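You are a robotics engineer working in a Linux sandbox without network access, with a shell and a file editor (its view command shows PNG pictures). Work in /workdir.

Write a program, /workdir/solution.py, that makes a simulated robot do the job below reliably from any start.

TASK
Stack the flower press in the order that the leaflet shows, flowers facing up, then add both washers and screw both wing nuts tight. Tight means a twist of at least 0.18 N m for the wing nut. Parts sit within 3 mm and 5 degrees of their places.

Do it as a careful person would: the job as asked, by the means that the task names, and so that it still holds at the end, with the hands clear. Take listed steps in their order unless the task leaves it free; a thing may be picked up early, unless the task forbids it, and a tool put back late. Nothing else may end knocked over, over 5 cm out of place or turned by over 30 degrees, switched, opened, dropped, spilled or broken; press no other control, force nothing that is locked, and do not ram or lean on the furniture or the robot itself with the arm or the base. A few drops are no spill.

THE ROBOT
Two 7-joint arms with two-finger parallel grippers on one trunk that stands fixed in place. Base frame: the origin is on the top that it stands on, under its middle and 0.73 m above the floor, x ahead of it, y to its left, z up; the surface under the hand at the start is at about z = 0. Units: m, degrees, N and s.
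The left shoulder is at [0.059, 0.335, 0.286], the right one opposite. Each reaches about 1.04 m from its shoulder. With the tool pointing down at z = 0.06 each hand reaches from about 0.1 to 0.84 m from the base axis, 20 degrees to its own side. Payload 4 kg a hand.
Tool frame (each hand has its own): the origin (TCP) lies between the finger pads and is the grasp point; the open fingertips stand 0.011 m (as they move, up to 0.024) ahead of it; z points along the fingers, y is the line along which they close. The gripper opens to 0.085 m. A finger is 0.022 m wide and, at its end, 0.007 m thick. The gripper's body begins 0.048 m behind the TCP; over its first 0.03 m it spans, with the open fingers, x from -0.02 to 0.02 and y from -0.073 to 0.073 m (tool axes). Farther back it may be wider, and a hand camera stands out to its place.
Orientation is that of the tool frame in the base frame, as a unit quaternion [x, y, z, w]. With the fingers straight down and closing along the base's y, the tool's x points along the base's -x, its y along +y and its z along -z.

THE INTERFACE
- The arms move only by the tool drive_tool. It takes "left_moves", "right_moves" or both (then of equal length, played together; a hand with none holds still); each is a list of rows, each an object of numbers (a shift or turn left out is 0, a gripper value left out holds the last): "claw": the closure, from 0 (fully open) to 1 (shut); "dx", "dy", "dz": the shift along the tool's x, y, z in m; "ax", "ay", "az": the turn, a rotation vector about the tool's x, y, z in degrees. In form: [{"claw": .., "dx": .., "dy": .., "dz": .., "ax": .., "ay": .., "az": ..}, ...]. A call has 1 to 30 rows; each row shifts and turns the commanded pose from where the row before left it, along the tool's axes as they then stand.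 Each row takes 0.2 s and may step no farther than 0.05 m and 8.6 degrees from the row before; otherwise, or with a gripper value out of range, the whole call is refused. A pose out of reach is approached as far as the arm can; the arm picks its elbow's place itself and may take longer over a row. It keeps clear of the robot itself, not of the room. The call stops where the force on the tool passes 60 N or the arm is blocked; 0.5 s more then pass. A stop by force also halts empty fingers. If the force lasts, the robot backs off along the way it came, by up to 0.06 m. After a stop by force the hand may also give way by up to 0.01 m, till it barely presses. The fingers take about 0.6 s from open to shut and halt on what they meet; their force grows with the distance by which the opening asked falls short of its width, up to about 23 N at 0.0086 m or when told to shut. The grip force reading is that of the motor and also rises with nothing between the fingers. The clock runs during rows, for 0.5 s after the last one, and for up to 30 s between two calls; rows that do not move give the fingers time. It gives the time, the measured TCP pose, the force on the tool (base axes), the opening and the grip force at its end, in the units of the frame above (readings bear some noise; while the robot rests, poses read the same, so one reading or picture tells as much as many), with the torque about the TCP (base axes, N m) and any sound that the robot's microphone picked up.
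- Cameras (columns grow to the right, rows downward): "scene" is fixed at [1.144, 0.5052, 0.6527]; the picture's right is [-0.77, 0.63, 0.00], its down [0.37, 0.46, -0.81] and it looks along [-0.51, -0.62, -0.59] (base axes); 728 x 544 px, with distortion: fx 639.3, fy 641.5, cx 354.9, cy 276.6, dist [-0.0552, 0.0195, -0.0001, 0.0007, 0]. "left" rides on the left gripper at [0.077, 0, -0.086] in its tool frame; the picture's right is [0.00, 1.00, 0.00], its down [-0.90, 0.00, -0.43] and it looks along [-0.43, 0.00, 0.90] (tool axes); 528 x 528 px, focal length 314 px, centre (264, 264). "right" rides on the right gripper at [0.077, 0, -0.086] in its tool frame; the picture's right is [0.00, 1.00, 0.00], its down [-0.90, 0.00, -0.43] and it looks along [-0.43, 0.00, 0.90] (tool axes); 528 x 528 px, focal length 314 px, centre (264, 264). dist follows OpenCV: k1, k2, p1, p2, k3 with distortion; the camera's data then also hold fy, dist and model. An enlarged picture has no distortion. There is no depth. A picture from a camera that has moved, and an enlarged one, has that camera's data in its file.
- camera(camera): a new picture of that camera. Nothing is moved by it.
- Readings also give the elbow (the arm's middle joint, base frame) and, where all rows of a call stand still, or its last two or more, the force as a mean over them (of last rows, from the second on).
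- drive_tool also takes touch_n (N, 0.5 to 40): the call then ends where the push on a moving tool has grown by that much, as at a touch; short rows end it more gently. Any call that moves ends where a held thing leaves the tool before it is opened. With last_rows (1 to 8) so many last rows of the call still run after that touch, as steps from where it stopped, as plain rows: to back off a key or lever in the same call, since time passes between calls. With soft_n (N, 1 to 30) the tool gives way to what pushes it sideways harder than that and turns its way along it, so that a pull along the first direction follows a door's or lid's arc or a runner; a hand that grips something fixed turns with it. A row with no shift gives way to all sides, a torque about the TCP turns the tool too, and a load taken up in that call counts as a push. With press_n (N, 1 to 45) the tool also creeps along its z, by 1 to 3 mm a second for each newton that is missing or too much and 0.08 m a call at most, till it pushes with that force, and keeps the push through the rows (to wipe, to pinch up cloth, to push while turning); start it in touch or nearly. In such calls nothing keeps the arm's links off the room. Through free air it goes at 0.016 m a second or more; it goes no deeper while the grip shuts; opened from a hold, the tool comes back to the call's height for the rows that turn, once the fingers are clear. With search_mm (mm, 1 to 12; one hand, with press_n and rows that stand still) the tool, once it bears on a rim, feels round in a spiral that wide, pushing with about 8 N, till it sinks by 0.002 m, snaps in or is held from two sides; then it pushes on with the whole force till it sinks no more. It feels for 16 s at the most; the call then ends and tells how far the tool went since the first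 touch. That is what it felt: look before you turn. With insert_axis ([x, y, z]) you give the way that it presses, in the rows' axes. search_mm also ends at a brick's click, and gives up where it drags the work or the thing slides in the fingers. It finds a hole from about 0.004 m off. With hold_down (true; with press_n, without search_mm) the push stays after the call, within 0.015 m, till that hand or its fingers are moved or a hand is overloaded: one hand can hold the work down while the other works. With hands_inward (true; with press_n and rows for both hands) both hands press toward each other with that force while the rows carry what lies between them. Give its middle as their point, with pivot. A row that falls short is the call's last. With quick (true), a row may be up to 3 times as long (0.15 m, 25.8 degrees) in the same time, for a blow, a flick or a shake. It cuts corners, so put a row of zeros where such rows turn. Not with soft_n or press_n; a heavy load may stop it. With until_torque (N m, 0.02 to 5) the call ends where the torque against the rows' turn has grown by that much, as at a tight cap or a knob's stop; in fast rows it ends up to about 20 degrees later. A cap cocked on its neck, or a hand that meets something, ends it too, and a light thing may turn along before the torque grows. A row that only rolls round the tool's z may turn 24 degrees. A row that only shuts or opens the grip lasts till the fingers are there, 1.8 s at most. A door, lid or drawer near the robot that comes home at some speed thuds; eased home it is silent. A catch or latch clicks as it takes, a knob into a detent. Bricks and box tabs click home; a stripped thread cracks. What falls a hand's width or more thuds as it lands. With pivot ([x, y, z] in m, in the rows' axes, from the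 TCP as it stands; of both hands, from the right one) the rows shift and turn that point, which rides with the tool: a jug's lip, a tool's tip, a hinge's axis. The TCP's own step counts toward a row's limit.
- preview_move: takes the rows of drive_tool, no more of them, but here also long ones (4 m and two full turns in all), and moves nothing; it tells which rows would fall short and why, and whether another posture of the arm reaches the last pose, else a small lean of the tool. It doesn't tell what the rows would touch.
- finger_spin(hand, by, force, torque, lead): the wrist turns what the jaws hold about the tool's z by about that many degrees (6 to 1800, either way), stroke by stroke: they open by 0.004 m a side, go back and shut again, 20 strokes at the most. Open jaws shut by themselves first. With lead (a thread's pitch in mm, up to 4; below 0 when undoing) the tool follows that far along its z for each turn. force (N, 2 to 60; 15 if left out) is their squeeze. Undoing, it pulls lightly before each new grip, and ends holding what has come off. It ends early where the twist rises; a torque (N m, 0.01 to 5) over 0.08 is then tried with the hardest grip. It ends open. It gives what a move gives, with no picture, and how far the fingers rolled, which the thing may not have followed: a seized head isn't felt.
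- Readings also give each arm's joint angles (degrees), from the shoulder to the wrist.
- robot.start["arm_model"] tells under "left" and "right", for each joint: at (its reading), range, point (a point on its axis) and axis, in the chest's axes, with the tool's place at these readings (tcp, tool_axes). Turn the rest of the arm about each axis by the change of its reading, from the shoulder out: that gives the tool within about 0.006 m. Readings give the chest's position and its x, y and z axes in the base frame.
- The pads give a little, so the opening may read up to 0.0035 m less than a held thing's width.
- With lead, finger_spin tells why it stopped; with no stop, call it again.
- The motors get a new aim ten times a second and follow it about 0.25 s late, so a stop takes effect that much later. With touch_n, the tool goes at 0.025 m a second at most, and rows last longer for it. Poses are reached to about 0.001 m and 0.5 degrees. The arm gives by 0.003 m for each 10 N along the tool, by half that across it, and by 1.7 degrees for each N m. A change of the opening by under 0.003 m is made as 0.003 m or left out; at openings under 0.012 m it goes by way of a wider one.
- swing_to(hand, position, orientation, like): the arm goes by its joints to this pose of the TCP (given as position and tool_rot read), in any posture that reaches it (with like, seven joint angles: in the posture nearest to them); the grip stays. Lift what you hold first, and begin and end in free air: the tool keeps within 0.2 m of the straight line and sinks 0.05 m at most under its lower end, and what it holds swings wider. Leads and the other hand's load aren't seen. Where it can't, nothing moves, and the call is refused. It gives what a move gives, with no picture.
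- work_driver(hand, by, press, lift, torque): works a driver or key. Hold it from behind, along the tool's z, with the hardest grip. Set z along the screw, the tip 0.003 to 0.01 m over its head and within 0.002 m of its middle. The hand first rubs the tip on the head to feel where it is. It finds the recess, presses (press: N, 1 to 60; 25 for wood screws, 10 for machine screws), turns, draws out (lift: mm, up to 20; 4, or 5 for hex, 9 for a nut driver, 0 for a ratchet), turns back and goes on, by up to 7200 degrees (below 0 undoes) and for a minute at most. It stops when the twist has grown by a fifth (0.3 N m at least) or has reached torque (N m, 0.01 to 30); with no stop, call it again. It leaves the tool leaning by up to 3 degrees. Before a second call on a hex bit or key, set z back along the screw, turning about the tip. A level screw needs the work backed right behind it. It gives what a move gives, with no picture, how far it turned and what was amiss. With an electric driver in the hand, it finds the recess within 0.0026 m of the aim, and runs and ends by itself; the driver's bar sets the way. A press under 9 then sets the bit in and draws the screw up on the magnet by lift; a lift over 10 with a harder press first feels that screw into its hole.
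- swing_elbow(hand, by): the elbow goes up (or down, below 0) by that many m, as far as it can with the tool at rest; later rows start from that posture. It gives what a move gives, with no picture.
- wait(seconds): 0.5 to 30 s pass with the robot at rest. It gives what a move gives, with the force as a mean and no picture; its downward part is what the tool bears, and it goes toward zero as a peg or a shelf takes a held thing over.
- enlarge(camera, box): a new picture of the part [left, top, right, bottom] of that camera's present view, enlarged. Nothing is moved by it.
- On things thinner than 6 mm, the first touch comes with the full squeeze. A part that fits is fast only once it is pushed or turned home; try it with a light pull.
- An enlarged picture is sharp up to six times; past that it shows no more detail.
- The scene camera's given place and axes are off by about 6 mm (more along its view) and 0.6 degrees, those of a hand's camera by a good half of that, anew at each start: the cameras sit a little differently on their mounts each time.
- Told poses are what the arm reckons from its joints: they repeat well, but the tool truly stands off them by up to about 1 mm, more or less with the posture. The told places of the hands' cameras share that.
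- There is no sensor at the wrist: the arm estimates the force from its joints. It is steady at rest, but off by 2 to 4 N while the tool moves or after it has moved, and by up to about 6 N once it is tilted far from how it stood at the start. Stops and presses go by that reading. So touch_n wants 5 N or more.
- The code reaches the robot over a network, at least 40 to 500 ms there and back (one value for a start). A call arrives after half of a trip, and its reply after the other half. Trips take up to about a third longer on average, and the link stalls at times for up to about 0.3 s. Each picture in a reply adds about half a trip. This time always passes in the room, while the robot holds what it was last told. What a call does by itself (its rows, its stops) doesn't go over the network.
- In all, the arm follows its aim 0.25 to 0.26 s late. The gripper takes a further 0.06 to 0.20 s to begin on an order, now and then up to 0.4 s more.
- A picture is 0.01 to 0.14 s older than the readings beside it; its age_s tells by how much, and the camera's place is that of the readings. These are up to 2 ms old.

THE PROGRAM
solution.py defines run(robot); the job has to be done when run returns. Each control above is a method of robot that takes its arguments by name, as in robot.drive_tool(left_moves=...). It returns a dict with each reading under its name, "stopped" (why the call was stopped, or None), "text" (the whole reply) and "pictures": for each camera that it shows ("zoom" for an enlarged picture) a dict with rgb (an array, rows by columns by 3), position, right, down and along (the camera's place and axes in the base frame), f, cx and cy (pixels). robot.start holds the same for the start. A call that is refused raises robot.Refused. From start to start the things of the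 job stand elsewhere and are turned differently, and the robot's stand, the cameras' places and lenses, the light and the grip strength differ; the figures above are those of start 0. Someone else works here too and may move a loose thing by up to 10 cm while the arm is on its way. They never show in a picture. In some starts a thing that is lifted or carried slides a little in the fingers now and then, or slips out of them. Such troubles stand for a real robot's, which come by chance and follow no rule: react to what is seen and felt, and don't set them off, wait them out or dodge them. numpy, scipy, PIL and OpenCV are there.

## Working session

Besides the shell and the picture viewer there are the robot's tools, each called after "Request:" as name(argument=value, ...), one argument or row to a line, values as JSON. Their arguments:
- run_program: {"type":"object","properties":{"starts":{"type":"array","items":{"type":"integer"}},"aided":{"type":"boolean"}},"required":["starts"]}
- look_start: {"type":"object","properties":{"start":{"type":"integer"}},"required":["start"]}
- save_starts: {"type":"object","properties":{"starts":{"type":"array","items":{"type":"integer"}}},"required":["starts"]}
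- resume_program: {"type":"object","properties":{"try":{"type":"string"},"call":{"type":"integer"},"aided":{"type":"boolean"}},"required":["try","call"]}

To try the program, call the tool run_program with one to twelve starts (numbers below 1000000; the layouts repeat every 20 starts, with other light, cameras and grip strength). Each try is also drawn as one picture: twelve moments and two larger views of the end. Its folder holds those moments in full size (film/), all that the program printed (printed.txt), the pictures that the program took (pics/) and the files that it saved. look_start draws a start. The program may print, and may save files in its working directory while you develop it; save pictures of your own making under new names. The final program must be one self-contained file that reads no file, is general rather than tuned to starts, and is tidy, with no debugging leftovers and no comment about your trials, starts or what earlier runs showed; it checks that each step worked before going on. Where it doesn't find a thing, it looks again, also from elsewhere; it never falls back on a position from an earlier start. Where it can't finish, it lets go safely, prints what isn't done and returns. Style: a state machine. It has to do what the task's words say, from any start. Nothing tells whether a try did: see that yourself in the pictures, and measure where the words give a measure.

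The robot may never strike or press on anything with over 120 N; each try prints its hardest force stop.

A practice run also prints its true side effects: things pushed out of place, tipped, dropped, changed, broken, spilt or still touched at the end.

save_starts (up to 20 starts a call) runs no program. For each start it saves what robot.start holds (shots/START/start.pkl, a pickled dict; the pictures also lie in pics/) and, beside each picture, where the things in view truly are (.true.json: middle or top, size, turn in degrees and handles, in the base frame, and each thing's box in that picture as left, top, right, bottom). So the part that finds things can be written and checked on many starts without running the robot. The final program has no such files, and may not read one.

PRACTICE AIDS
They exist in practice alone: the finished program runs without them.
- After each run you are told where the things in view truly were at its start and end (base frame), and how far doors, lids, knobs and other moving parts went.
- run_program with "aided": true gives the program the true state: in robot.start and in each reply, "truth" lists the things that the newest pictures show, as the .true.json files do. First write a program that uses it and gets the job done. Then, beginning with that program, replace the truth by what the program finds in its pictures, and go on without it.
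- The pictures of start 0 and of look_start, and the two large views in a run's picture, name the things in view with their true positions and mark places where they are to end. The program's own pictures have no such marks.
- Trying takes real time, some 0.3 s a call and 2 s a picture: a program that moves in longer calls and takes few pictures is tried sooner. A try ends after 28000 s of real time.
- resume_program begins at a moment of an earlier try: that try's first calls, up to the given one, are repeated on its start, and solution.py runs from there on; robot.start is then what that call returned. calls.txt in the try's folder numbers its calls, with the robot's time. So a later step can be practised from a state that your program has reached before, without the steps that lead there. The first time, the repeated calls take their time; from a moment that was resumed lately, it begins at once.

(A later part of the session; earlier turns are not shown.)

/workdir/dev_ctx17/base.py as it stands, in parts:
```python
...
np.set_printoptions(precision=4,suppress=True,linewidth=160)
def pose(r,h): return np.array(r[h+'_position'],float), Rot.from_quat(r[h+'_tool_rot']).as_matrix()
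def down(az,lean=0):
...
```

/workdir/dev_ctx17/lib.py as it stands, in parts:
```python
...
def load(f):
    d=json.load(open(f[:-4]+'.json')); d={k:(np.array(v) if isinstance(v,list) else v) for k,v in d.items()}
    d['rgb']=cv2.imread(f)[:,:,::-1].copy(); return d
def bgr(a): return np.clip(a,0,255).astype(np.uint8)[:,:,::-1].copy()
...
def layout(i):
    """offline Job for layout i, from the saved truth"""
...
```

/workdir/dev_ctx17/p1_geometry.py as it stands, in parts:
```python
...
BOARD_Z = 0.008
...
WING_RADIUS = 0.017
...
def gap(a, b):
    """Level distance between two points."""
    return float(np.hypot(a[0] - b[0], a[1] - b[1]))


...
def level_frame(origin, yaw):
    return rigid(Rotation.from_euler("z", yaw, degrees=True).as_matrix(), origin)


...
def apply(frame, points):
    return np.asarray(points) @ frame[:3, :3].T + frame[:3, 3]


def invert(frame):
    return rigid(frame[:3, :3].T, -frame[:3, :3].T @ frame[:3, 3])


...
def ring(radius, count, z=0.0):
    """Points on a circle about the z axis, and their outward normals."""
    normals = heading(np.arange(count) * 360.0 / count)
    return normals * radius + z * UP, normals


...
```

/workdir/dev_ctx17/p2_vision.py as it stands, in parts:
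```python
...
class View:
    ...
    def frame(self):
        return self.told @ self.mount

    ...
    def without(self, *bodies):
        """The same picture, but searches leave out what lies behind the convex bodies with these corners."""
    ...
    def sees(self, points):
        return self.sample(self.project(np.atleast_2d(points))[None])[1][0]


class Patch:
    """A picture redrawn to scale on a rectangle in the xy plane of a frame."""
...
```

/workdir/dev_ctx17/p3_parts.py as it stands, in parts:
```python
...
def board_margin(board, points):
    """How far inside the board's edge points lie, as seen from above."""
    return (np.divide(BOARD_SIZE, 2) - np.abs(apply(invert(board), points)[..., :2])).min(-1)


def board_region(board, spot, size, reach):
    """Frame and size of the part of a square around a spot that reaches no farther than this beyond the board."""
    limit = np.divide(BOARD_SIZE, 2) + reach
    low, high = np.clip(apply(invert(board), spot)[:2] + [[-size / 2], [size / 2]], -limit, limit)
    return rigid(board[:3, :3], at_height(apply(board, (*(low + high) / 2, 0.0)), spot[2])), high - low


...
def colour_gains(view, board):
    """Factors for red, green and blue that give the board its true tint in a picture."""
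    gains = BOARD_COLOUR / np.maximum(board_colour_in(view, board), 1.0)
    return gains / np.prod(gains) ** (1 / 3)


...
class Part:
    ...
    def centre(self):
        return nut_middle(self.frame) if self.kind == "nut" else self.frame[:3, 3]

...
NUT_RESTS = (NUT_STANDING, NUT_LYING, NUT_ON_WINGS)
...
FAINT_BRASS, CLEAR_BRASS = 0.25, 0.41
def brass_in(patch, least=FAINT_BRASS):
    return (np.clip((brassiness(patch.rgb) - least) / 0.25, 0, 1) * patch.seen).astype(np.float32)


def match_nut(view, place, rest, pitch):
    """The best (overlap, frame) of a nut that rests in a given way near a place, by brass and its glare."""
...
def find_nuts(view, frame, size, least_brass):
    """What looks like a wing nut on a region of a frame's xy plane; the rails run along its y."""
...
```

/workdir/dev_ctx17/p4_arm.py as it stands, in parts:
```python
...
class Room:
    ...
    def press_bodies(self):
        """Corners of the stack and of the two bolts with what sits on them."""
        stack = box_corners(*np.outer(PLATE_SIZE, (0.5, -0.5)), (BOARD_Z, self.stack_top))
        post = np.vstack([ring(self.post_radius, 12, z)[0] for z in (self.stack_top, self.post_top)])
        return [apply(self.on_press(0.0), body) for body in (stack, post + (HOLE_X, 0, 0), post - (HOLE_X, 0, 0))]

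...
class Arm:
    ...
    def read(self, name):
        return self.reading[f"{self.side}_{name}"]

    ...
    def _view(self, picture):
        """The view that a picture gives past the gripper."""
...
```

View /workdir/v/a18_1.png

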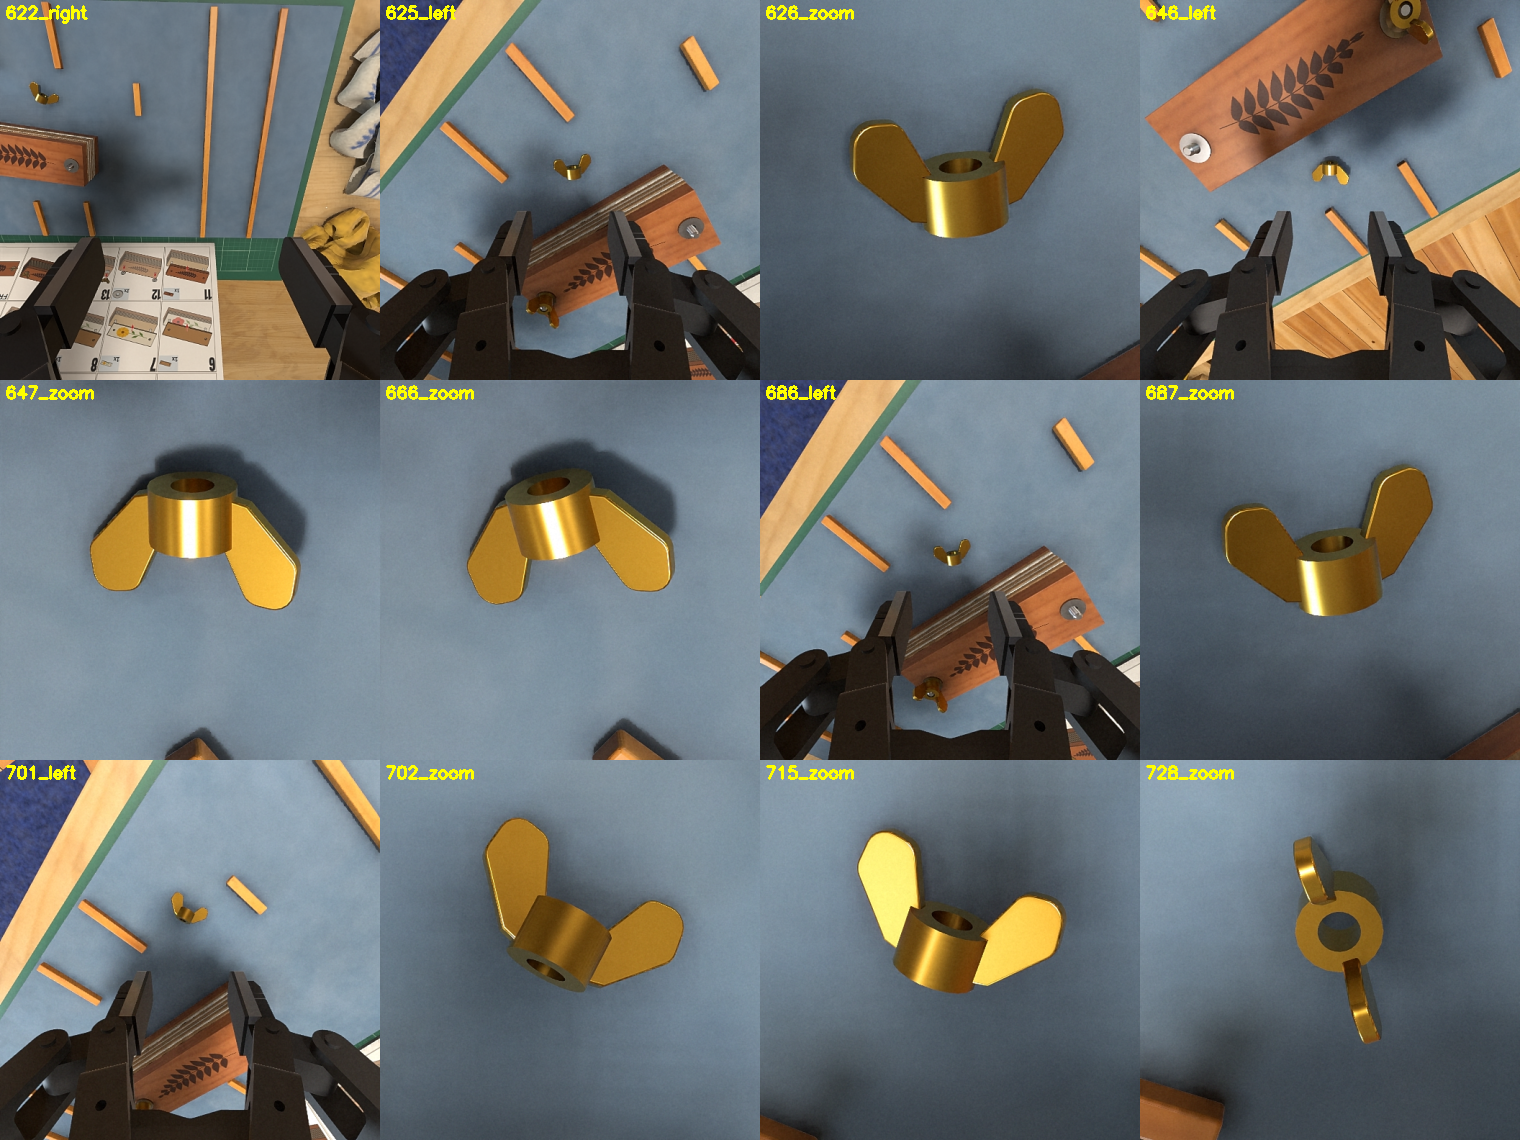

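```bash
cd /workdir/runs/063_start4001/pics && python3 ../../../mont.py ../../../v/a18_2.png 4 390 556_right.png 558_right.png 560_right.png 563_left.png 573_left.png 577_right.png 580_left.png 583_right.png 586_left.png 588_left.png 592_right.png 594_right.png 611_right.png 681_right.png 684_left.png 690_right.png; cd /workdir; grep -n "def find_nuts" -B3 -A42 dev/p3_parts.py; grep -n "def board_region" -A14 dev/p3_parts.py
```

```text
465-    return max(matches, key=lambda match: match[0])
466-
467-
468:def find_nuts(view, frame, size, least_brass):
469-    """What looks like a wing nut on a region of a frame's xy plane; the rails run along its y."""
470-    pitch = 0.0008
471-    patch = Patch(view, frame, size, pitch)
472-    brass = brass_in(patch, least_brass)
473-    strip = np.ones((int(0.055 / pitch), 1))
474-    rails = cv2.morphologyEx(cv2.dilate(brass_in(patch), np.ones((5, 5))), cv2.MORPH_OPEN, strip)
475-    blobs = best_peaks(cv2.GaussianBlur(np.maximum(brass - rails, 0), (0, 0), 0.008 / pitch), 0.018, 0.03 / pitch, 6)
476-    nuts = []
477-    for peak in blobs:
478-        matches = [match_nut(view, patch.points[peak], rest, pitch) for rest in NUT_RESTS]
479-        overlap, nut = max(matches, key=lambda match: match[0])
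480-        if overlap > 0.3 and all(gap(nut_middle(nut), other.centre) > 0.012 for other in nuts):
481-            nuts.append(Part("nut", nut, overlap))
482-    return nuts
483-
484-
485-def measure_nut(view, place):
486-    """The frame of the loose nut that rests near a place, from a close picture, and its support."""
487-    fits = []
488-    for rest in NUT_RESTS:
489-        overlap, nut = match_nut(view, place, rest, 0.0006)
490-        if rest is NUT_STANDING:
491-            guesses, spread = [nut], (0.003, 0.003, 0.001, 0.02, 0.02, 0.15)
492-        else:
493-            guesses = [nut @ level_frame(0 * UP, roll) for roll in (0, 18, -18)]
494-            spread = (0.003, 0.001, 0.003, 0.05, 0.15, 0.1)
495-        for guess in guesses:
496-            frame, support = fit_nut(view, guess, spread, gleam)
497-            frame = view.settle(frame, nut[2, 3], 0.004 if rest is NUT_STANDING else 0.0)
498-            fits.append((support + 0.5 * overlap - abs(tilt_of(frame) - tilt_of(rest)) / 100, frame, support))
499-    return max(fits, key=lambda fit: fit[0])[1:]
500-
501-
502-def find_held_nut(view, in_hand):
503-    """The frame of a nut that may have slid or tipped between the fingers, and its support.
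504-
505-    Its silhouette tells little of its tilt, so the rims of the hub's top face count as well.
506-    """
507-    middle, top_face = translated(np.eye(4), HUB_HEIGHT / 2 * UP), ring_outline(HUB_RADIUS, HUB_BORE)
508-    slides = [(0, 0, 0), (0.003, 0, 0), (-0.003, 0, 0), (0, 0, -0.003)]
509-    turns = [(0, 0.25, 0), (0, -0.25, 0), (0, 0, 0.15), (0, 0, -0.15)]
510-    guesses = [nudge([*slide, 0, 0, 0]) for slide in slides]
25:def board_region(board, spot, size, reach):
26-    """Frame and size of the part of a square around a spot that reaches no farther than this beyond the board."""
27-    limit = np.divide(BOARD_SIZE, 2) + reach
28-    low, high = np.clip(apply(invert(board), spot)[:2] + [[-size / 2], [size / 2]], -limit, limit)
29-    return rigid(board[:3, :3], at_height(apply(board, (*(low + high) / 2, 0.0)), spot[2])), high - low
30-
31-
32-def board_colour_in(view, board):
33-    """The board's colour in a picture; the colours of the parts are judged against it."""
34-    patch = Patch(view, board, np.subtract(BOARD_SIZE, 0.04), 0.004)
35-    if patch.seen.sum() < 50:
36-        return np.float32(BOARD_COLOUR)
37-    tone = log_colour(patch.rgb) @ np.float32([0.87, -0.13, -0.73])
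38-    return patch.colour(tone < np.percentile(tone[patch.seen], 35))
39-
```

View /workdir/v/a18_2.png

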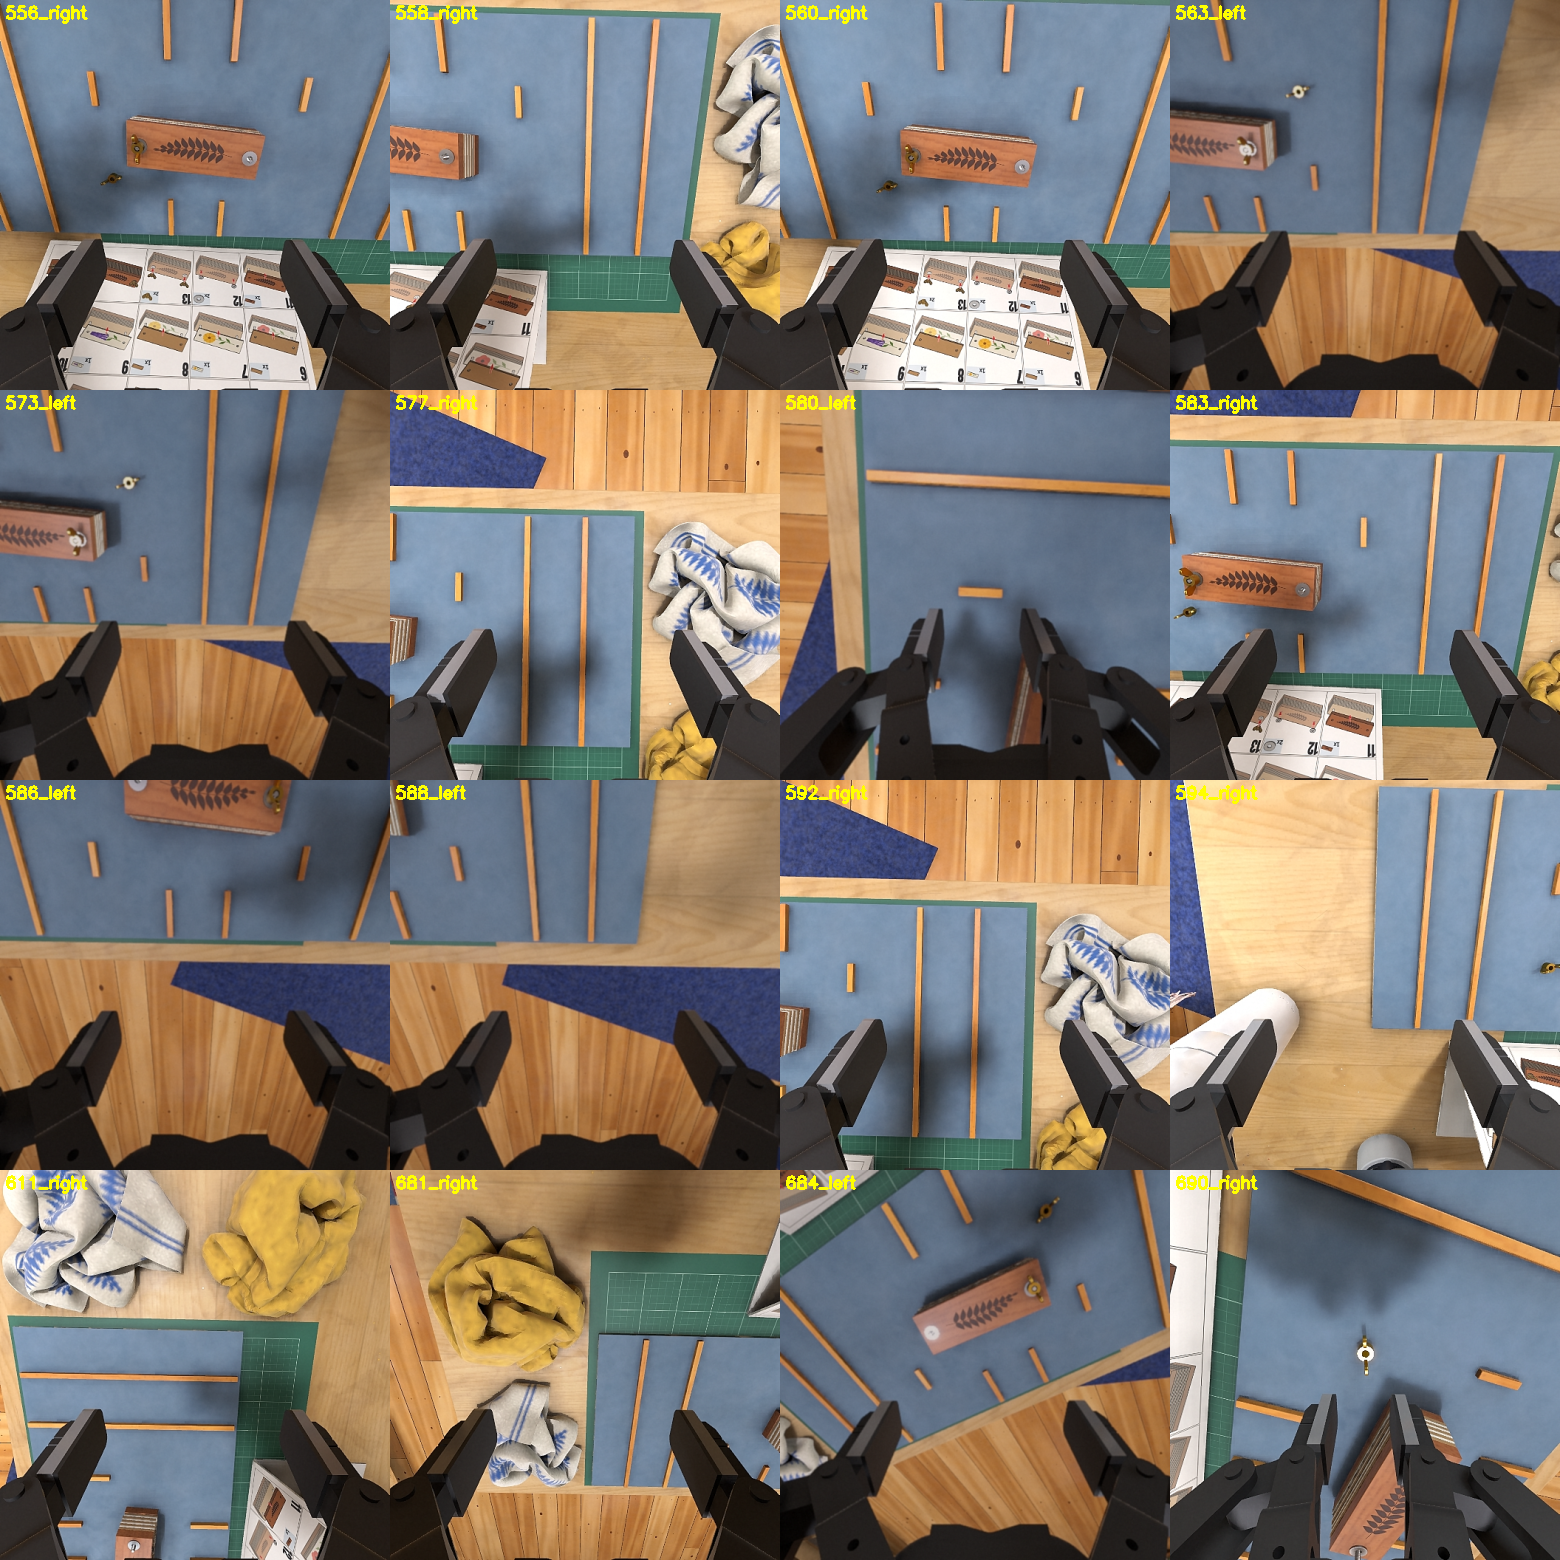

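```bash
cd /workdir; sed -n 1,24p dev/p3_parts.py; sed -n 40,75p dev/p3_parts.py; sed -n 395,467p dev/p3_parts.py; grep -n "def log_colour" -A8 dev/p2_vision.py; grep -n "class Patch" -A50 dev/p2_vision.py; grep -n "def best_peaks" -A16 dev/p2_vision.py; ls dev/*.py /tmp/*.py | tr '\n' ' '; grep -ln find_nuts dev/*.py /tmp/*.py
```

```text
# ---------------------------------------------------------------- the board and the leaflet

def blueness(rgb):
    return log_colour(rgb) @ np.float32([0.0, -1.0, 1.0])


def whiteness(rgb):
    return log_colour(rgb).min(-1)


def find_board(view):
    """Frame of the blue board, x along it and y toward the robot."""
    patch = Patch(view, level_frame((0.5, 0.0, BOARD_Z), 0.0), (1.1, 1.4), 0.005)
    score, middle, yaw = find_rectangle(patch, blueness, BOARD_SIZE, 0.12)
    if score < 0.4:
        raise Setback("the board is not in sight")
    return level_frame(middle, yaw if heading(yaw + 90) @ middle < 0 else yaw + 180)


def board_margin(board, points):
    """How far inside the board's edge points lie, as seen from above."""
    return (np.divide(BOARD_SIZE, 2) - np.abs(apply(invert(board), points)[..., :2])).min(-1)



def colour_gains(view, board):
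    """Factors for red, green and blue that give the board its true tint in a picture."""
    gains = BOARD_COLOUR / np.maximum(board_colour_in(view, board), 1.0)
    return gains / np.prod(gains) ** (1 / 3)


class Ground:
    """Where the board is bare, as far as a picture shows it."""

    PITCH = 0.0015

    def __init__(self, view, board):
        self.board = board
        patch = Patch(view, board, BOARD_SIZE, self.PITCH)
        red, _, blue = np.moveaxis(log_colour(patch.rgb) - log_colour(board_colour_in(view, board)), -1, 0)
        taken = np.uint8(patch.seen & (board_margin(board, patch.points) > 0.01) & (red - blue > 0.3))
        taken = cv2.morphologyEx(taken, cv2.MORPH_OPEN, np.ones((2, 2), np.uint8))
        self.distance = cv2.distanceTransform(1 - taken, cv2.DIST_L2, 5) * self.PITCH

    def clearance(self, points):
        """Level distance from each point to the nearest thing on the board."""
        cells = apply(invert(self.board), points)[..., 1::-1] / self.PITCH + np.array(self.distance.shape) // 2
        cells = np.clip(cells.round().astype(int), 0, np.array(self.distance.shape) - 1)
        return self.distance[cells[..., 0], cells[..., 1]]


def leaflet_sheet(leaflet):
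    """Frame in the middle of the printed sheet, from the frame at the middle of its foot."""
    return leaflet @ nudge([0, 0, 0, LEAFLET_SLOPE, 0, 0]) @ level_frame((0, LEAFLET_SIZE[1] / 2, 0), 0.0)


def fit_leaflet(view, leaflet, spread, reaches):
    sheet = leaflet_sheet(np.eye(4))
    points, normals, tangents = rectangle_outline(LEAFLET_SIZE)
    outline = apply(sheet, points), normals @ sheet[:3, :3].T, tangents @ sheet[:3, :3].T
    wings = [np.array([(side * x, y, z) for x, z in WING_OUTLINE for y in (-0.0014, 0.0014)]) for side in (1, -1)]
    return [hub, *wings]


def nut_outline(frame, eye):
    """A wing nut's silhouette in its own frame, as seen from the eye."""
    eye = apply(invert(frame), eye)
    across = np.linalg.svd(eye[None])[2][1:].T

    def flat(points):
        return ((points - eye) @ across / ((points - eye) @ -unit(eye))[..., None] * 1000).astype(np.float32)

    bodies = nut_bodies()
    hulls = [body[cv2.convexHull(flat(body), returnPoints=False)[:, 0]] for body in bodies]
    samples = []
    for hull in hulls:
        others = [flat(other) for other in hulls if other is not hull]
        for a, b in zip(hull, np.roll(hull, -1, axis=0)):
            normal = unit(np.cross(b - a, a - eye))
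            normal *= np.sign(normal @ (a - hull.mean(0)))
            count = int(np.ceil(np.linalg.norm(np.cross(b - a, unit(eye))) / 0.0012))
            for point in a + np.outer((np.arange(count) + 0.5) / count, b - a):
                outside = flat(point + 0.0003 * normal).tolist()
                if all(cv2.pointPolygonTest(other, outside, False) < 0 for other in others):
                    samples.append((point, normal, unit(b - a)))
    return tuple(np.array(samples).transpose(1, 0, 2))


def fit_nut(view, frame, spread, feature=brassiness):
    support = 0.0
    for reach in (0.003, 0.0015, 0.0008):
        frame, support = fit_outline([view], nut_outline(frame, view.frame[:3, 3]), frame, spread, [reach], feature)
    return frame, support


def nut_middle(nut):
    return apply(nut, HUB_HEIGHT * UP)


# A loose nut stands on its hub, lies on its side, or leans on its hub and wings.
NUT_STANDING = np.eye(4)
NUT_LYING = rigid([[0, 0, 1], [1, 0, 0], [0, 1, 0]], (-HUB_HEIGHT, 0, HUB_RADIUS))
NUT_ON_WINGS = translated(nudge([0, 0, 0, 0, np.radians(29), 0]) @ NUT_LYING, 0.0013 * UP)
NUT_RESTS = (NUT_STANDING, NUT_LYING, NUT_ON_WINGS)
# Brightly lit wood can pass for faint brass, but not for clear brass.
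FAINT_BRASS, CLEAR_BRASS = 0.25, 0.41


def brass_in(patch, least=FAINT_BRASS):
    return (np.clip((brassiness(patch.rgb) - least) / 0.25, 0, 1) * patch.seen).astype(np.float32)


def match_nut(view, place, rest, pitch):
    """The best (overlap, frame) of a nut that rests in a given way near a place, by brass and its glare."""
    half = int(0.04 / pitch)
    patch = Patch(view, level_frame(place, 0.0), (0.12, 0.12), pitch)
    brass, eye, matches = brass_in(patch), view.frame[:3, 3] - place, []
    glare = np.float32((patch.rgb[..., :2].min(-1) > 225) | (patch.rgb.min(-1) > 195)) * patch.seen * (1 - brass)
    for yaw in range(0, 180 if rest is NUT_STANDING else 360, 8):
        nut = level_frame(0 * UP, yaw) @ rest
        shape = np.zeros((2 * half + 1, 2 * half + 1), np.float32)
        for body in nut_bodies():
            corners = (cast_flat(apply(nut, body), eye) / pitch + half) * 16
            cv2.fillConvexPoly(shape, cv2.convexHull(corners.astype(np.int32)), 1.0, shift=4)
        around = cv2.dilate(shape, np.ones((17, 17)))
        common, covered = (cv2.filter2D(brass, -1, kernel) for kernel in (shape, around))
        shining = np.minimum(cv2.filter2D(glare, -1, shape), 3.5 * common)
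        overlap = (common + shining) / (shape.sum() + covered - common) * (np.hypot(patch.x, patch.y) < 0.02)
        best = np.unravel_index(overlap.argmax(), overlap.shape)
        matches.append((float(overlap[best]), translated(nut, patch.points[best])))
    return max(matches, key=lambda match: match[0])


82:def log_colour(rgb):
83-    return np.log(rgb + 12.0)
84-
85-
86-def shifted(image, dx, dy):
87-    """The image as seen from a place dx, dy pixels farther on."""
88-    return cv2.warpAffine(image, np.float32([[1, 0, -dx], [0, 1, -dy]]), image.shape[1::-1])
89-
90-
67:class Patch:
68-    """A picture redrawn to scale on a rectangle in the xy plane of a frame."""
69-
70-    def __init__(self, view, frame, size, pitch):
71-        self.frame, self.pitch = frame, pitch
72-        counts = [int(round(s / pitch / 2)) for s in size]
73-        self.x, self.y = np.meshgrid(*[np.arange(-n, n + 1) * pitch for n in counts])
74-        self.points = apply(frame, np.stack([self.x, self.y, 0 * self.x], -1))
75-        self.rgb, self.seen = view.sample(view.project(self.points))
76-
77-    def colour(self, where=True):
78-        chosen = self.seen & where
79-        return np.median(self.rgb[chosen], axis=0) if chosen.any() else np.zeros(3)
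80-
81-
82-def log_colour(rgb):
83-    return np.log(rgb + 12.0)
84-
85-
86-def shifted(image, dx, dy):
87-    """The image as seen from a place dx, dy pixels farther on."""
88-    return cv2.warpAffine(image, np.float32([[1, 0, -dx], [0, 1, -dy]]), image.shape[1::-1])
89-
90-
91-def best_peaks(score, floor, spacing, most):
92-    """Rows and columns of the highest separate peaks of a score map."""
93-    score = score.copy()
94-    for _ in range(most):
95-        row, column = np.unravel_index(np.argmax(score), score.shape)
96-        if score[row, column] < floor:
97-            return
98-        yield row, column
99-        cv2.circle(score, (int(column), int(row)), int(spacing), -1e9, -1)
100-
101-
102-def find_rectangle(patch, feature, size, contrast):
103-    """The rectangle of this size inside which the feature stands out most: (score, centre, yaw)."""
104-    rows, columns = patch.seen.shape
105-    side = int(np.hypot(rows, columns)) + 2
106-    length, width = size[0] / patch.pitch, size[1] / patch.pitch
107-    layers = np.dstack([feature(patch.rgb), patch.seen]).astype(np.float32)
108-    best = np.full((rows, columns), -1.0, np.float32)
109-    best_angle = np.zeros((rows, columns))
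110-    for angle in np.arange(0.0, 180.0, 2.0):
111-        turn = cv2.getRotationMatrix2D(((columns - 1) / 2, (rows - 1) / 2), angle, 1.0)
112-        turn[:, 2] += (side - columns) / 2, (side - rows) / 2
113-        turned = cv2.warpAffine(layers, turn, (side, side))
114-        sides = []
115-        for dx, dy, span, offset in ((0, 1, (int(length), 1), width / 2), (1, 0, (1, int(width)), length / 2)):
116-            ahead, behind = shifted(turned, 2 * dx, 2 * dy), shifted(turned, -2 * dx, -2 * dy)
117-            rise = (ahead[..., 0] - behind[..., 0]) * (ahead[..., 1] * behind[..., 1] > 0.99)
91:def best_peaks(score, floor, spacing, most):
92-    """Rows and columns of the highest separate peaks of a score map."""
93-    score = score.copy()
94-    for _ in range(most):
95-        row, column = np.unravel_index(np.argmax(score), score.shape)
96-        if score[row, column] < floor:
97-            return
98-        yield row, column
99-        cv2.circle(score, (int(column), int(row)), int(spacing), -1e9, -1)
100-
101-
102-def find_rectangle(patch, feature, size, contrast):
103-    """The rectangle of this size inside which the feature stands out most: (score, centre, yaw)."""
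104-    rows, columns = patch.seen.shape
105-    side = int(np.hypot(rows, columns)) + 2
106-    length, width = size[0] / patch.pitch, size[1] / patch.pitch
107-    layers = np.dstack([feature(patch.rgb), patch.seen]).astype(np.float32)
/tmp/a.py /tmp/b.py /tmp/before_wrap.py /tmp/c.py /tmp/c1.py /tmp/c10.py /tmp/c11.py /tmp/c12.py /tmp/c13.py /tmp/c2.py /tmp/c3.py /tmp/c4.py /tmp/c5.py /tmp/c6.py /tmp/c7.py /tmp/c8.py /tmp/c9.py /tmp/col.py /tmp/col2.py /tmp/col3.py /tmp/d.py /tmp/e.py /tmp/ed1.py /tmp/ed13.py /tmp/edit1.py /tmp/edit2.py /tmp/h.py /tmp/hold.py /tmp/hold2.py /tmp/l.py /tmp/l2.py /tmp/leaf.py /tmp/lint.py /tmp/mn.py /tmp/mn2.py /tmp/mw.py /tmp/mw2.py /tmp/mw3.py /tmp/n.py /tmp/n2.py /tmp/nb.py /tmp/nb2.py /tmp/nb3.py /tmp/nb4.py /tmp/nb5.py /tmp/nuttrials.py /tmp/plan.py /tmp/route.py /tmp/sn.py /tmp/sn2.py /tmp/t.py /tmp/tf.py /tmp/th.py /tmp/tn.py /tmp/tw.py /tmp/w.py /tmp/x.py /tmp/z.py dev/_emb.py dev/base.py dev/cheap.py dev/dbg.py dev/e1.py dev/e10.py dev/e11.py dev/e12.py dev/e13.py dev/e14.py dev/e2.py dev/e3.py dev/e4.py dev/e5.py dev/e6.py dev/e7.py dev/e8.py dev/e9.py dev/ed.py dev/geo.py dev/lib.py dev/p1_geometry.py dev/p2_vision.py dev/p3_parts.py dev/p4_arm.py dev/p5_job.py dev/e4.py
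dev/p3_parts.py
dev/p5_job.py
/tmp/before_wrap.py
/tmp/c6.py
/tmp/n.py
/tmp/nb5.py
/tmp/sn.py
/tmp/sn2.py
/tmp/tf.py
```

```bash
cd /workdir; cat /tmp/nb5.py; echo ------; cat /tmp/c6.py; echo -----; grep -n "def brassiness" -A12 dev/p3_parts.py; cat > /tmp/q1.py <<'E'
exec(open('/workdir/dev/lib.py').read())
run='063_start4001'
job=layout(1); job.loose=[]
fs=sorted(glob.glob(f'runs/{run}/pics/*_left.png')+glob.glob(f'runs/{run}/pics/*_right.png'))
for f in fs[2:14]:
    a=job.arms['right' in f]; a.gains=a.gains*colour_gains(a._view(load(f)),job.room.board)
print([a.gains for a in job.arms])
job.room.stack_top=0.063; job.room.post_radius, job.room.post_top = WING_RADIUS, 0.083
place=np.array([0.431,0.098,BOARD_Z]); ims=[]
for n in '556_right 560_right 563_left 573_left 583_right 594_right 684_left'.split():
    f=f'runs/{run}/pics/{n}.png'; a=job.arms['right' in f]; v=a._view(load(f)).without(*job.room.press_bodies())
    p=Patch(v,level_frame(place,0),(0.08,0.08),0.0008)
    pk=[cv2.GaussianBlur(brass_in(p,l),(0,0),10)[30:70,30:70].max() for l in (0.25,0.41)]
    print(n,np.round(pk,3),[round(match_nut(v,place,r,0.0008)[0],2) for r in NUT_RESTS])
    ims.append(cv2.resize(np.vstack([bgr(p.rgb),bgr(np.dstack([brass_in(p)*255]*3))]),None,fx=2,fy=2))
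cv2.imwrite('v/a18_3.png',np.hstack(ims))
E
python3 /tmp/q1.py
```

```text
__name__='x'; exec(open('/tmp/nb.py').read())
for run in ['runs/049_start145','runs/048_start1016']:
  nt=nf=0
  for f,R,v,spot,true in nut_views(run):
    for p in find_nuts(v,rigid(R.board[:3,:3],at_height(spot,BOARD_Z)),(0.4,0.4),CLEAR_BRASS):
        if board_margin(R.board,p.centre)>0:
            if min(gap(p.centre,t) for t in true)<0.02: nt+=1
            else: nf+=1; print(f,p.centre,p.score)
  print(run,nt,nf)
------
exec(open('/workdir/dev/lib.py').read())
cv2.setNumThreads(1)
for s in STARTS[int(sys.argv[1])::2]:
    class R: start=pickle.load(open(f'shots/{s}/start.pkl','rb'))
    T=things(s); sv=View(R.start['pictures']['scene'])
    try:
        board=find_board(sv); leaf=find_leaflet(sv,board)
    except Setback as e: print(s,'FAIL',e); continue
    for t in T:
        if 'leaflet' in t['name'] and 'centre' in t:
            tl=level_frame(at_height(t['centre'],0)+0.0965*heading(t['yaw']-90),t['yaw'])
            if gap(tl[:3,3],leaf[:3,3])>0.03 or abs(wrap(bearing(tl[:3,0])-bearing(leaf[:3,0])))>3: print(s,'leaflet off',slip_text(tl,leaf))
            break
    room=Room(); room.board=board
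    for side in ('left','right'):
        arm=Arm(R,side,room); v=arm._view(R.start['pictures'][side])
        try: arm.gains=colour_gains(v,board); v=arm._view(R.start['pictures'][side])
        except Setback: pass
        for t in json.load(open(f'shots/{s}/pics/000_{side}.true.json'))['things']:
            if t['name'] not in('wing nut','washer') or 'centre' not in t: continue
            c=np.array(t['centre'])
            if not v.sees(c+ring(0.03,8)[0]).all() or v.pixels_per_metre(c)<750: continue
            f=(find_nuts if 'nut' in t['name'] else find_washers)(v,level_frame(at_height(c,BOARD_Z if 'nut' in t['name'] else RAIL_Z),0.),(0.07,0.07))
            ok=[p for p in f if gap(p.centre,c)<0.018]
            print('R',s,side,t['name'].split()[-1],'%.2f'%max([p.score for p in ok],default=0),len(f)-len(ok),int(v.pixels_per_metre(c)))
-----
382:def brassiness(rgb):
383-    red, green, blue = np.moveaxis(log_colour(rgb), -1, 0)
384-    return np.minimum(2 * green - red - blue, red - blue)
385-
386-
387-def gleam(rgb):
388-    """High on brass, also where it glares white."""
389-    return np.maximum(brassiness(rgb), (rgb[..., :2].min(-1) - 195) / 50)
390-
391-
392-def nut_bodies():
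393-    """Corners of the hub and the two wings. The nut's z is its axis, from the hub's foot up; x runs along the wings."""
394-    hub = np.vstack([ring(HUB_RADIUS, 32, z)[0] for z in (0.0, HUB_HEIGHT)])
[array([1.0241, 1.0275, 0.9503]), array([1.028 , 1.0143, 0.959 ])]
556_right [0.129 0.013] [0.25, 0.16, 0.17]
560_right [0.157 0.029] [0.3, 0.2, 0.22]
563_left [0.021 0.006] [0.03, 0.02, 0.02]
573_left [0.015 0.002] [0.02, 0.01, 0.01]
583_right [0.123 0.039] [0.3, 0.22, 0.24]
594_right [0.3  0.11] [0.44, 0.31, 0.36]
684_left [0.187 0.077] [0.37, 0.23, 0.23]
```

View /workdir/v/a18_3.png

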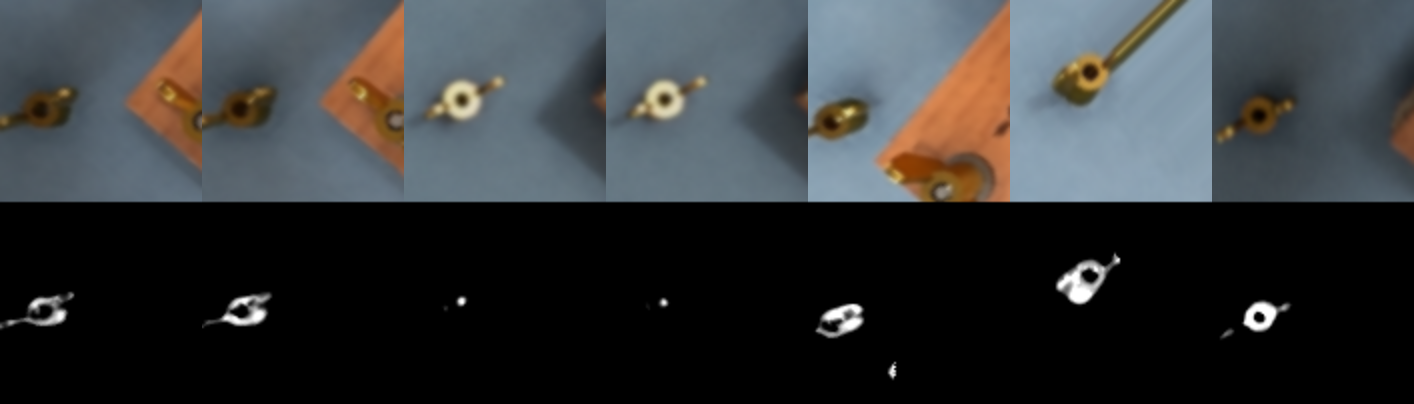

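```bash
cd /workdir; cat /tmp/nb.py; grep -n "def truth_survey" -A16 dev/dbg.py
```

```text
exec(open('/workdir/dev/lib.py').read())
def wide_views(run):
    txt=open(run+'/printed.txt').read()
    import re
    n0=int(re.search(r'STEP DONE 12 job(\d+)',txt)[1])
    st,arms,room,lens,_=pickle.load(open(f'{run}/job{n0}.pkl','rb'))
    R=Room(); R.__dict__.update(room)
    calls=[l.split() for l in open(run+'/times.txt')]
    cams=[int(c[0]) for c in calls if c[1] in('camera',)]
    files=sorted(f for f in glob.glob(run+'/pics/*.png') if 'zoom' not in f and not os.path.basename(f).startswith('000'))
    return R,arms,n0,cams,files
if __name__=='__main__':
    R,arms,n0,cams,files=wide_views('runs/049_start145'); print(n0,len(cams),len(files),cams[-5:],files[-5:])
def nut_views(run):
    import re
    R,arms,n0,cams,files=wide_views(run)
    txt=open(run+'/printed.txt').read()
    true=[np.array([float(x) for x in m[1].split()]) for m in re.finditer(r'\s+nut \[(.*?)\] \S+ \S+ \S+ (\S+)',txt) if float(m[2])>0.6]
    for c,f in zip(cams,files):
        if c>n0:
            a=arms[0 if 'left' in f else 1]
            v=View(load(f),a['mount'],a['gains'])
            spot=v.frame[:3,3]+v.frame[:3,2]*(BOARD_Z-v.frame[2,3])/v.frame[2,2]
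            yield f,R,v.without(*R.press_bodies()),spot,true
31:def truth_survey(job,truth):
32-    job.loose=[]
33-    for t in truth:
34-        n=t['name']; c=np.array(t['centre'])
35-        if 'leaflet' in n: job.room.leaflet=level_frame(at_height(c,0)+0.0965*heading(t['yaw']-90),t['yaw'])
36-        elif n=='press base': job.room.press=level_frame(at_height(c,BOARD_Z),t['yaw'])
37-        elif n=='washer': job.loose.append(Part('washer',level_frame(at_height(c,0.0166),0.)))
38-        elif n=='wing nut': job.loose.append(Part('nut',level_frame(at_height(c,BOARD_Z),t['yaw']-90)@NUT_LYING))
39-        else:
40-            k='spacer' if 'spacer' in n else 'lid' if 'lid' in n else n.split()[0]
41-            job.loose.append(Part(k,level_frame(at_height(c,t['foot_top_z'][0]+THICKNESS[k]),t['yaw'])))
42-    job.plan_steps(['spacer','fern','spacer','poppy','spacer','marigold','spacer','lavender','spacer','lid'])
43-def dump(job):
44-    if not hasattr(job.robot,'n'): return ''
45-    st={k:v for k,v in job.__dict__.items() if k not in('arms','room','robot','overview','arm','to_calibrate','loose','random','after_lift')}
46-    st['loose']=[(p.kind,p.frame,p.score,p.under) for p in job.loose]
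47-    arms=[{k:v for k,v in a.__dict__.items() if k not in('room','robot','lens','load')} for a in job.arms]
```

```bash
cd /workdir; cat > /tmp/q2.py <<'E'
exec(open('/workdir/dev/lib.py').read())
cv2.setNumThreads(1)
src=open('dev/p3_parts.py').read(); i=src.index('def find_nuts'); exec(src[i:src.index('def measure_nut')].replace('overlap > 0.3','overlap > 0.1'))
for s in range(4000+int(sys.argv[1]),4012,2):
    run=f'063_start{s}'
    job=layout(s%20); true=[p.centre for p in job.loose if p.kind=='nut']
    fs=sorted(glob.glob(f'runs/{run}/pics/*_left.png')+glob.glob(f'runs/{run}/pics/*_right.png'))
    for f in fs[2:14]:
        a=job.arms['right' in f]; a.gains=a.gains*colour_gains(a._view(load(f)),job.room.board)
    job.room.stack_top=0.063; job.room.post_radius, job.room.post_top = WING_RADIUS+0.006, 0.083
    for f in fs:
        n=int(os.path.basename(f).split('_')[0]); d=load(f)
        if n<310 or d['position'][2]<0.3: continue
        a=job.arms['right' in f]; v=a._view(d).without(*job.room.press_bodies())
        spot=v.frame[:3,3]+v.frame[:3,2]*(BOARD_Z-v.frame[2,3])/v.frame[2,2]
        if board_margin(job.room.board,spot)<-0.1: continue
        reg=board_region(job.room.board,spot,0.5,-0.004)
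        vis=[t for t in true if v.sees(t+ring(0.015,6)[0]).all() and (abs(apply(invert(reg[0]),t))[:2]<reg[1]/2).all()]
        out=[]
        for l in (FAINT_BRASS,):
            fd=find_nuts(v,*reg,l)
            out.append('T '+' '.join('%.2f'%max([p.score for p in fd if gap(p.centre,t)<0.025],default=0) for t in vis)+' F '+' '.join('%.2f(%.0f,%.0f)'%(p.score,*p.centre[:2]*1000) for p in fd if min(gap(p.centre,t) for t in true)>=0.025))
        print(s,os.path.basename(f),*out,flush=True)
E
(timeout 550 python3 /tmp/q2.py 0 > /tmp/o0 2>&1 &  timeout 550 python3 /tmp/q2.py 1 > /tmp/o1 2>&1; wait); cat /tmp/o0 /tmp/o1
```

```text
4000 326_right.png T 0.51 0.36 F 
4000 383_left.png T 0.53 F 
4000 502_right.png T 0.00 F 0.11(690,-17) 0.16(501,-109)
4000 511_right.png T 0.14 F 0.11(690,-18) 0.16(502,-109)
4000 515_right.png T 0.13 0.00 F 0.10(690,-18) 0.16(501,-109)
4000 600_right.png T 0.17 F 0.10(690,-18)
4000 607_right.png T 0.16 0.00 F 0.23(500,-187)
4000 609_right.png T 0.49 F 0.13(689,-285)
4000 678_right.png T 0.00 F 0.59(696,-123) 0.10(690,-18)
4000 688_right.png T 0.00 F 0.11(690,-17) 0.15(502,-109)
4000 692_right.png T 0.00 0.00 F 0.10(690,-18) 0.15(502,-109)
4000 779_right.png T 0.00 F 0.10(690,-17) 0.16(502,-109)
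4000 809_right.png T 0.00 F 0.10(691,-18) 0.16(509,-110)
4000 818_right.png T 0.00 F 0.11(691,-18) 0.16(501,-109)
4002 349_right.png T 0.36 F 0.47(531,-240) 0.16(596,-148)
4002 374_right.png T 0.54 0.52 F 0.20(389,120)
4002 404_left.png T 0.56 F 0.22(386,208)
4002 489_left.png T 0.47 0.00 F 0.12(532,26) 0.18(339,-142)
4002 598_left.png T 0.53 0.00 F 
4002 603_right.png T 0.41 F 0.14(533,-241)
4002 708_right.png T 0.00 0.00 F 0.49(516,-229)
4002 717_right.png T 0.00 0.00 F 
4002 722_left.png T 0.00 0.00 F 0.13(531,26)
4002 824_right.png T 0.00 0.00 F 0.11(338,-144)
4002 833_right.png T 0.00 0.00 F 0.16(531,26)
4004 323_right.png T 0.64 F 0.21(261,270)
4004 350_right.png T 0.65 F 0.19(618,-1)
4004 375_right.png T 0.70 0.68 F 0.12(409,300) 0.18(252,147)
4004 461_right.png T 0.72 0.00 F 
4004 568_right.png T 0.73 0.00 F 0.17(309,201)
4004 663_left.png T 0.00 0.00 F 0.13(250,141) 0.14(539,-202)
4004 672_left.png T 0.00 0.00 F 
4004 676_left.png T 0.00 0.00 F 0.13(249,141)
4004 783_left.png T 0.00 F 0.13(252,143)
4004 792_left.png T 0.00 0.00 F 
4004 821_right.png T 0.00 0.00 F 0.17(310,203)
4006 346_right.png T  F 0.13(354,256) 0.18(217,118) 0.11(181,81)
4006 399_right.png T 0.63 F 0.11(336,-32)
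4008 330_right.png T 0.58 F 0.12(320,145) 0.13(478,302)
4008 384_right.png T 0.61 F 0.19(271,215)
4008 467_right.png T 0.69 0.00 F 0.10(495,188)
4008 538_right.png T 0.69 0.00 F 0.10(424,-12) 0.19(316,142)
4008 540_right.png T 0.58 F 0.16(500,-55)
4008 636_right.png T 0.00 0.00 F 0.10(495,189)
4008 702_right.png T 0.00 0.00 F 0.11(424,-11) 0.20(316,142)
4008 712_right.png T 0.00 0.00 F 0.10(495,189) 0.12(424,-11)
4010 339_right.png T 0.48 0.57 F 0.15(395,222)
4010 392_right.png T 0.62 0.52 F 0.14(370,-67)
4010 483_right.png T 0.00 F 0.19(428,120)
4010 570_right.png T 0.00 F 0.17(428,120)
4010 653_right.png T 0.00 F 0.19(428,121) 0.14(219,45)
4010 719_right.png T 0.00 F 0.19(429,121)
4010 729_left.png T 0.00 0.00 F 0.13(417,-132) 0.14(553,-266)
4010 759_right.png T 0.00 F 0.24(429,121) 0.16(618,-66)
4001 338_right.png T 0.66 F 0.15(322,160)
4001 389_left.png T 0.41 F 
4001 407_left.png T 0.00 F 0.13(429,-12) 0.16(330,152) 0.17(490,-62)
4001 495_right.png T 0.00 0.31 F 0.11(495,194) 0.15(319,156) 0.20(632,-189)
4001 556_right.png T 0.00 0.24 F 0.11(495,194) 0.13(313,151)
4001 558_right.png T 0.00 F 0.24(485,-62) 0.19(685,2)
4001 560_right.png T 0.00 F 0.12(494,195) 0.23(415,253) 0.16(319,157) 0.21(375,212)
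4001 563_left.png T 0.00 F 
4001 573_left.png T 0.00 F 0.16(282,117)
4001 577_right.png T  F 0.32(682,1) 0.10(704,-224) 0.12(711,-105)
4001 583_right.png T 0.00 F 
4001 586_left.png T  F 
4001 588_left.png T  F 0.17(317,267)
4001 592_right.png T  F 0.24(682,0) 0.12(707,-224)
4001 594_right.png T  F 
4001 596_right.png T  F 
4001 598_right.png T  F 
4001 611_right.png T 0.00 F 0.15(629,-189)
4001 624_right.png T 0.00 F 
4001 627_left.png T  F 0.14(691,4) 0.14(382,203) 0.15(715,-106)
4001 630_left.png T  F 
4001 633_right.png T  F 0.19(683,1) 0.12(705,-225)
4001 635_right.png T  F 
4001 648_left.png T 0.00 F 
4001 651_left.png T 0.31 F 
4001 653_left.png T 0.00 F 0.14(501,-61)
4001 669_right.png T  F 
4001 681_right.png T  F 
4001 684_left.png T 0.00 0.37 F 0.18(421,-10) 0.15(473,-69)
4001 755_left.png T 0.00 0.00 F 0.11(611,-197)
4001 825_left.png T 0.00 0.00 F 
4001 834_left.png T 0.00 0.00 F 0.12(623,-187)
4003 331_right.png T 0.40 F 0.25(607,-379) 0.28(513,79)
4003 385_left.png T 0.65 0.55 F 0.13(513,-109) 0.30(540,158) 0.19(616,158)
4003 473_right.png T 0.00 F 0.15(688,-16) 0.28(548,-379) 0.13(749,77)
4003 540_right.png T 0.00 F 0.20(688,-16) 0.11(686,-283) 0.33(531,79) 0.29(532,-379)
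4003 550_right.png T 0.00 F 0.22(688,-16) 0.13(687,-283) 0.28(623,-380)
4003 631_right.png T 0.00 F 0.34(688,-16) 0.33(687,-283) 0.38(627,-379)
4003 711_right.png T 0.00 F 0.12(688,-16) 0.25(609,-379) 0.21(552,-379)
4003 720_right.png T 0.00 F 0.12(689,-17) 0.25(606,-379) 0.20(552,-379) 0.24(614,78) 0.31(486,80)
4003 752_right.png T 0.00 F 0.19(688,-15) 0.28(611,-379) 0.26(514,-379)
4003 761_right.png T 0.00 F 0.22(689,-17) 0.13(686,-282) 0.30(611,-379)
4005 327_left.png T 0.51 0.67 F 0.19(392,220) 0.29(309,137) 0.13(717,-106)
4005 379_right.png T 0.62 F 0.22(256,195)
4005 474_left.png T 0.50 0.00 F 0.14(428,122) 0.10(543,102)
4005 483_left.png T 0.49 0.00 F 0.14(428,120)
4005 487_left.png T 0.48 0.00 F 0.13(427,120)
4005 617_left.png T 0.51 0.00 F 0.16(429,121) 0.13(540,99) 0.24(565,-259)
4005 621_right.png T 0.62 F 0.20(614,-76)
4005 723_right.png T 0.00 0.00 F 0.29(400,4) 0.10(424,113)
4005 732_right.png T 0.00 0.00 F 0.10(424,113) 0.20(307,129) 0.17(248,70) 0.17(571,-248) 0.16(539,-280)
4005 736_right.png T 0.00 0.00 F 
4005 850_left.png T 0.00 F 0.16(611,-72)
4005 859_left.png T 0.00 F 
4005 887_left.png T 0.00 0.00 F 0.16(429,120)
4005 896_left.png T 0.00 0.00 F 0.18(428,120) 0.12(542,100) 0.16(416,-141)
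4007 322_left.png T 0.53 F 0.24(571,-246)
4007 377_right.png T  F 0.20(371,-67)
4007 472_left.png T 0.51 F 0.25(334,-108) 0.28(541,-278)
4007 559_right.png T 0.64 F 
4007 561_right.png T 0.74 F 0.12(432,-130) 0.12(619,-73)
4007 660_left.png T 0.00 F 
4007 753_left.png T 0.00 F 0.11(614,-70) 0.24(334,-107)
4007 762_left.png T 0.00 F 
4007 790_right.png T 0.00 F 
4009 323_left.png T 0.67 0.55 F 0.21(599,-148)
4009 376_left.png T 0.52 F 
4009 468_right.png T 0.61 0.00 F 
4009 509_right.png T 0.62 0.00 F 
4009 511_right.png T 0.59 F 
4009 593_right.png T 0.00 0.00 F 0.19(601,-148)
4009 649_right.png T 0.00 0.00 F 
4009 659_right.png T 0.00 0.00 F 
4011 347_right.png T 0.70 F 0.14(406,242)
4011 400_right.png T 0.67 F 0.17(361,-83)
4011 501_right.png T 0.72 F 0.11(423,123) 0.11(400,236) 0.13(224,63)
4011 620_right.png T 0.73 F 0.11(423,123)
4011 622_right.png T 0.71 F 0.19(614,-69)
4011 644_left.png T 0.69 F 0.14(581,-235)
4011 663_left.png T 0.72 F 0.10(348,178) 0.22(583,-237)
4011 684_left.png T 0.53 F 0.12(230,58) 0.13(410,240) 0.22(575,-244) 0.19(333,163)
4011 802_left.png T 0.00 F 0.14(430,125) 0.14(254,84) 0.22(312,141) 0.35(528,-300)
4011 812_left.png T 0.00 F 0.14(430,125) 0.24(359,-78) 0.22(303,132) 0.15(257,86)
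4011 816_left.png T 0.00 F 0.14(431,125) 0.13(717,-102) 0.27(361,-76) 0.15(396,225) 0.22(312,141)
4011 926_left.png T 0.00 F 0.14(430,125) 0.14(261,90) 0.23(304,133)
4011 953_right.png T 0.00 F 0.11(423,123)
```

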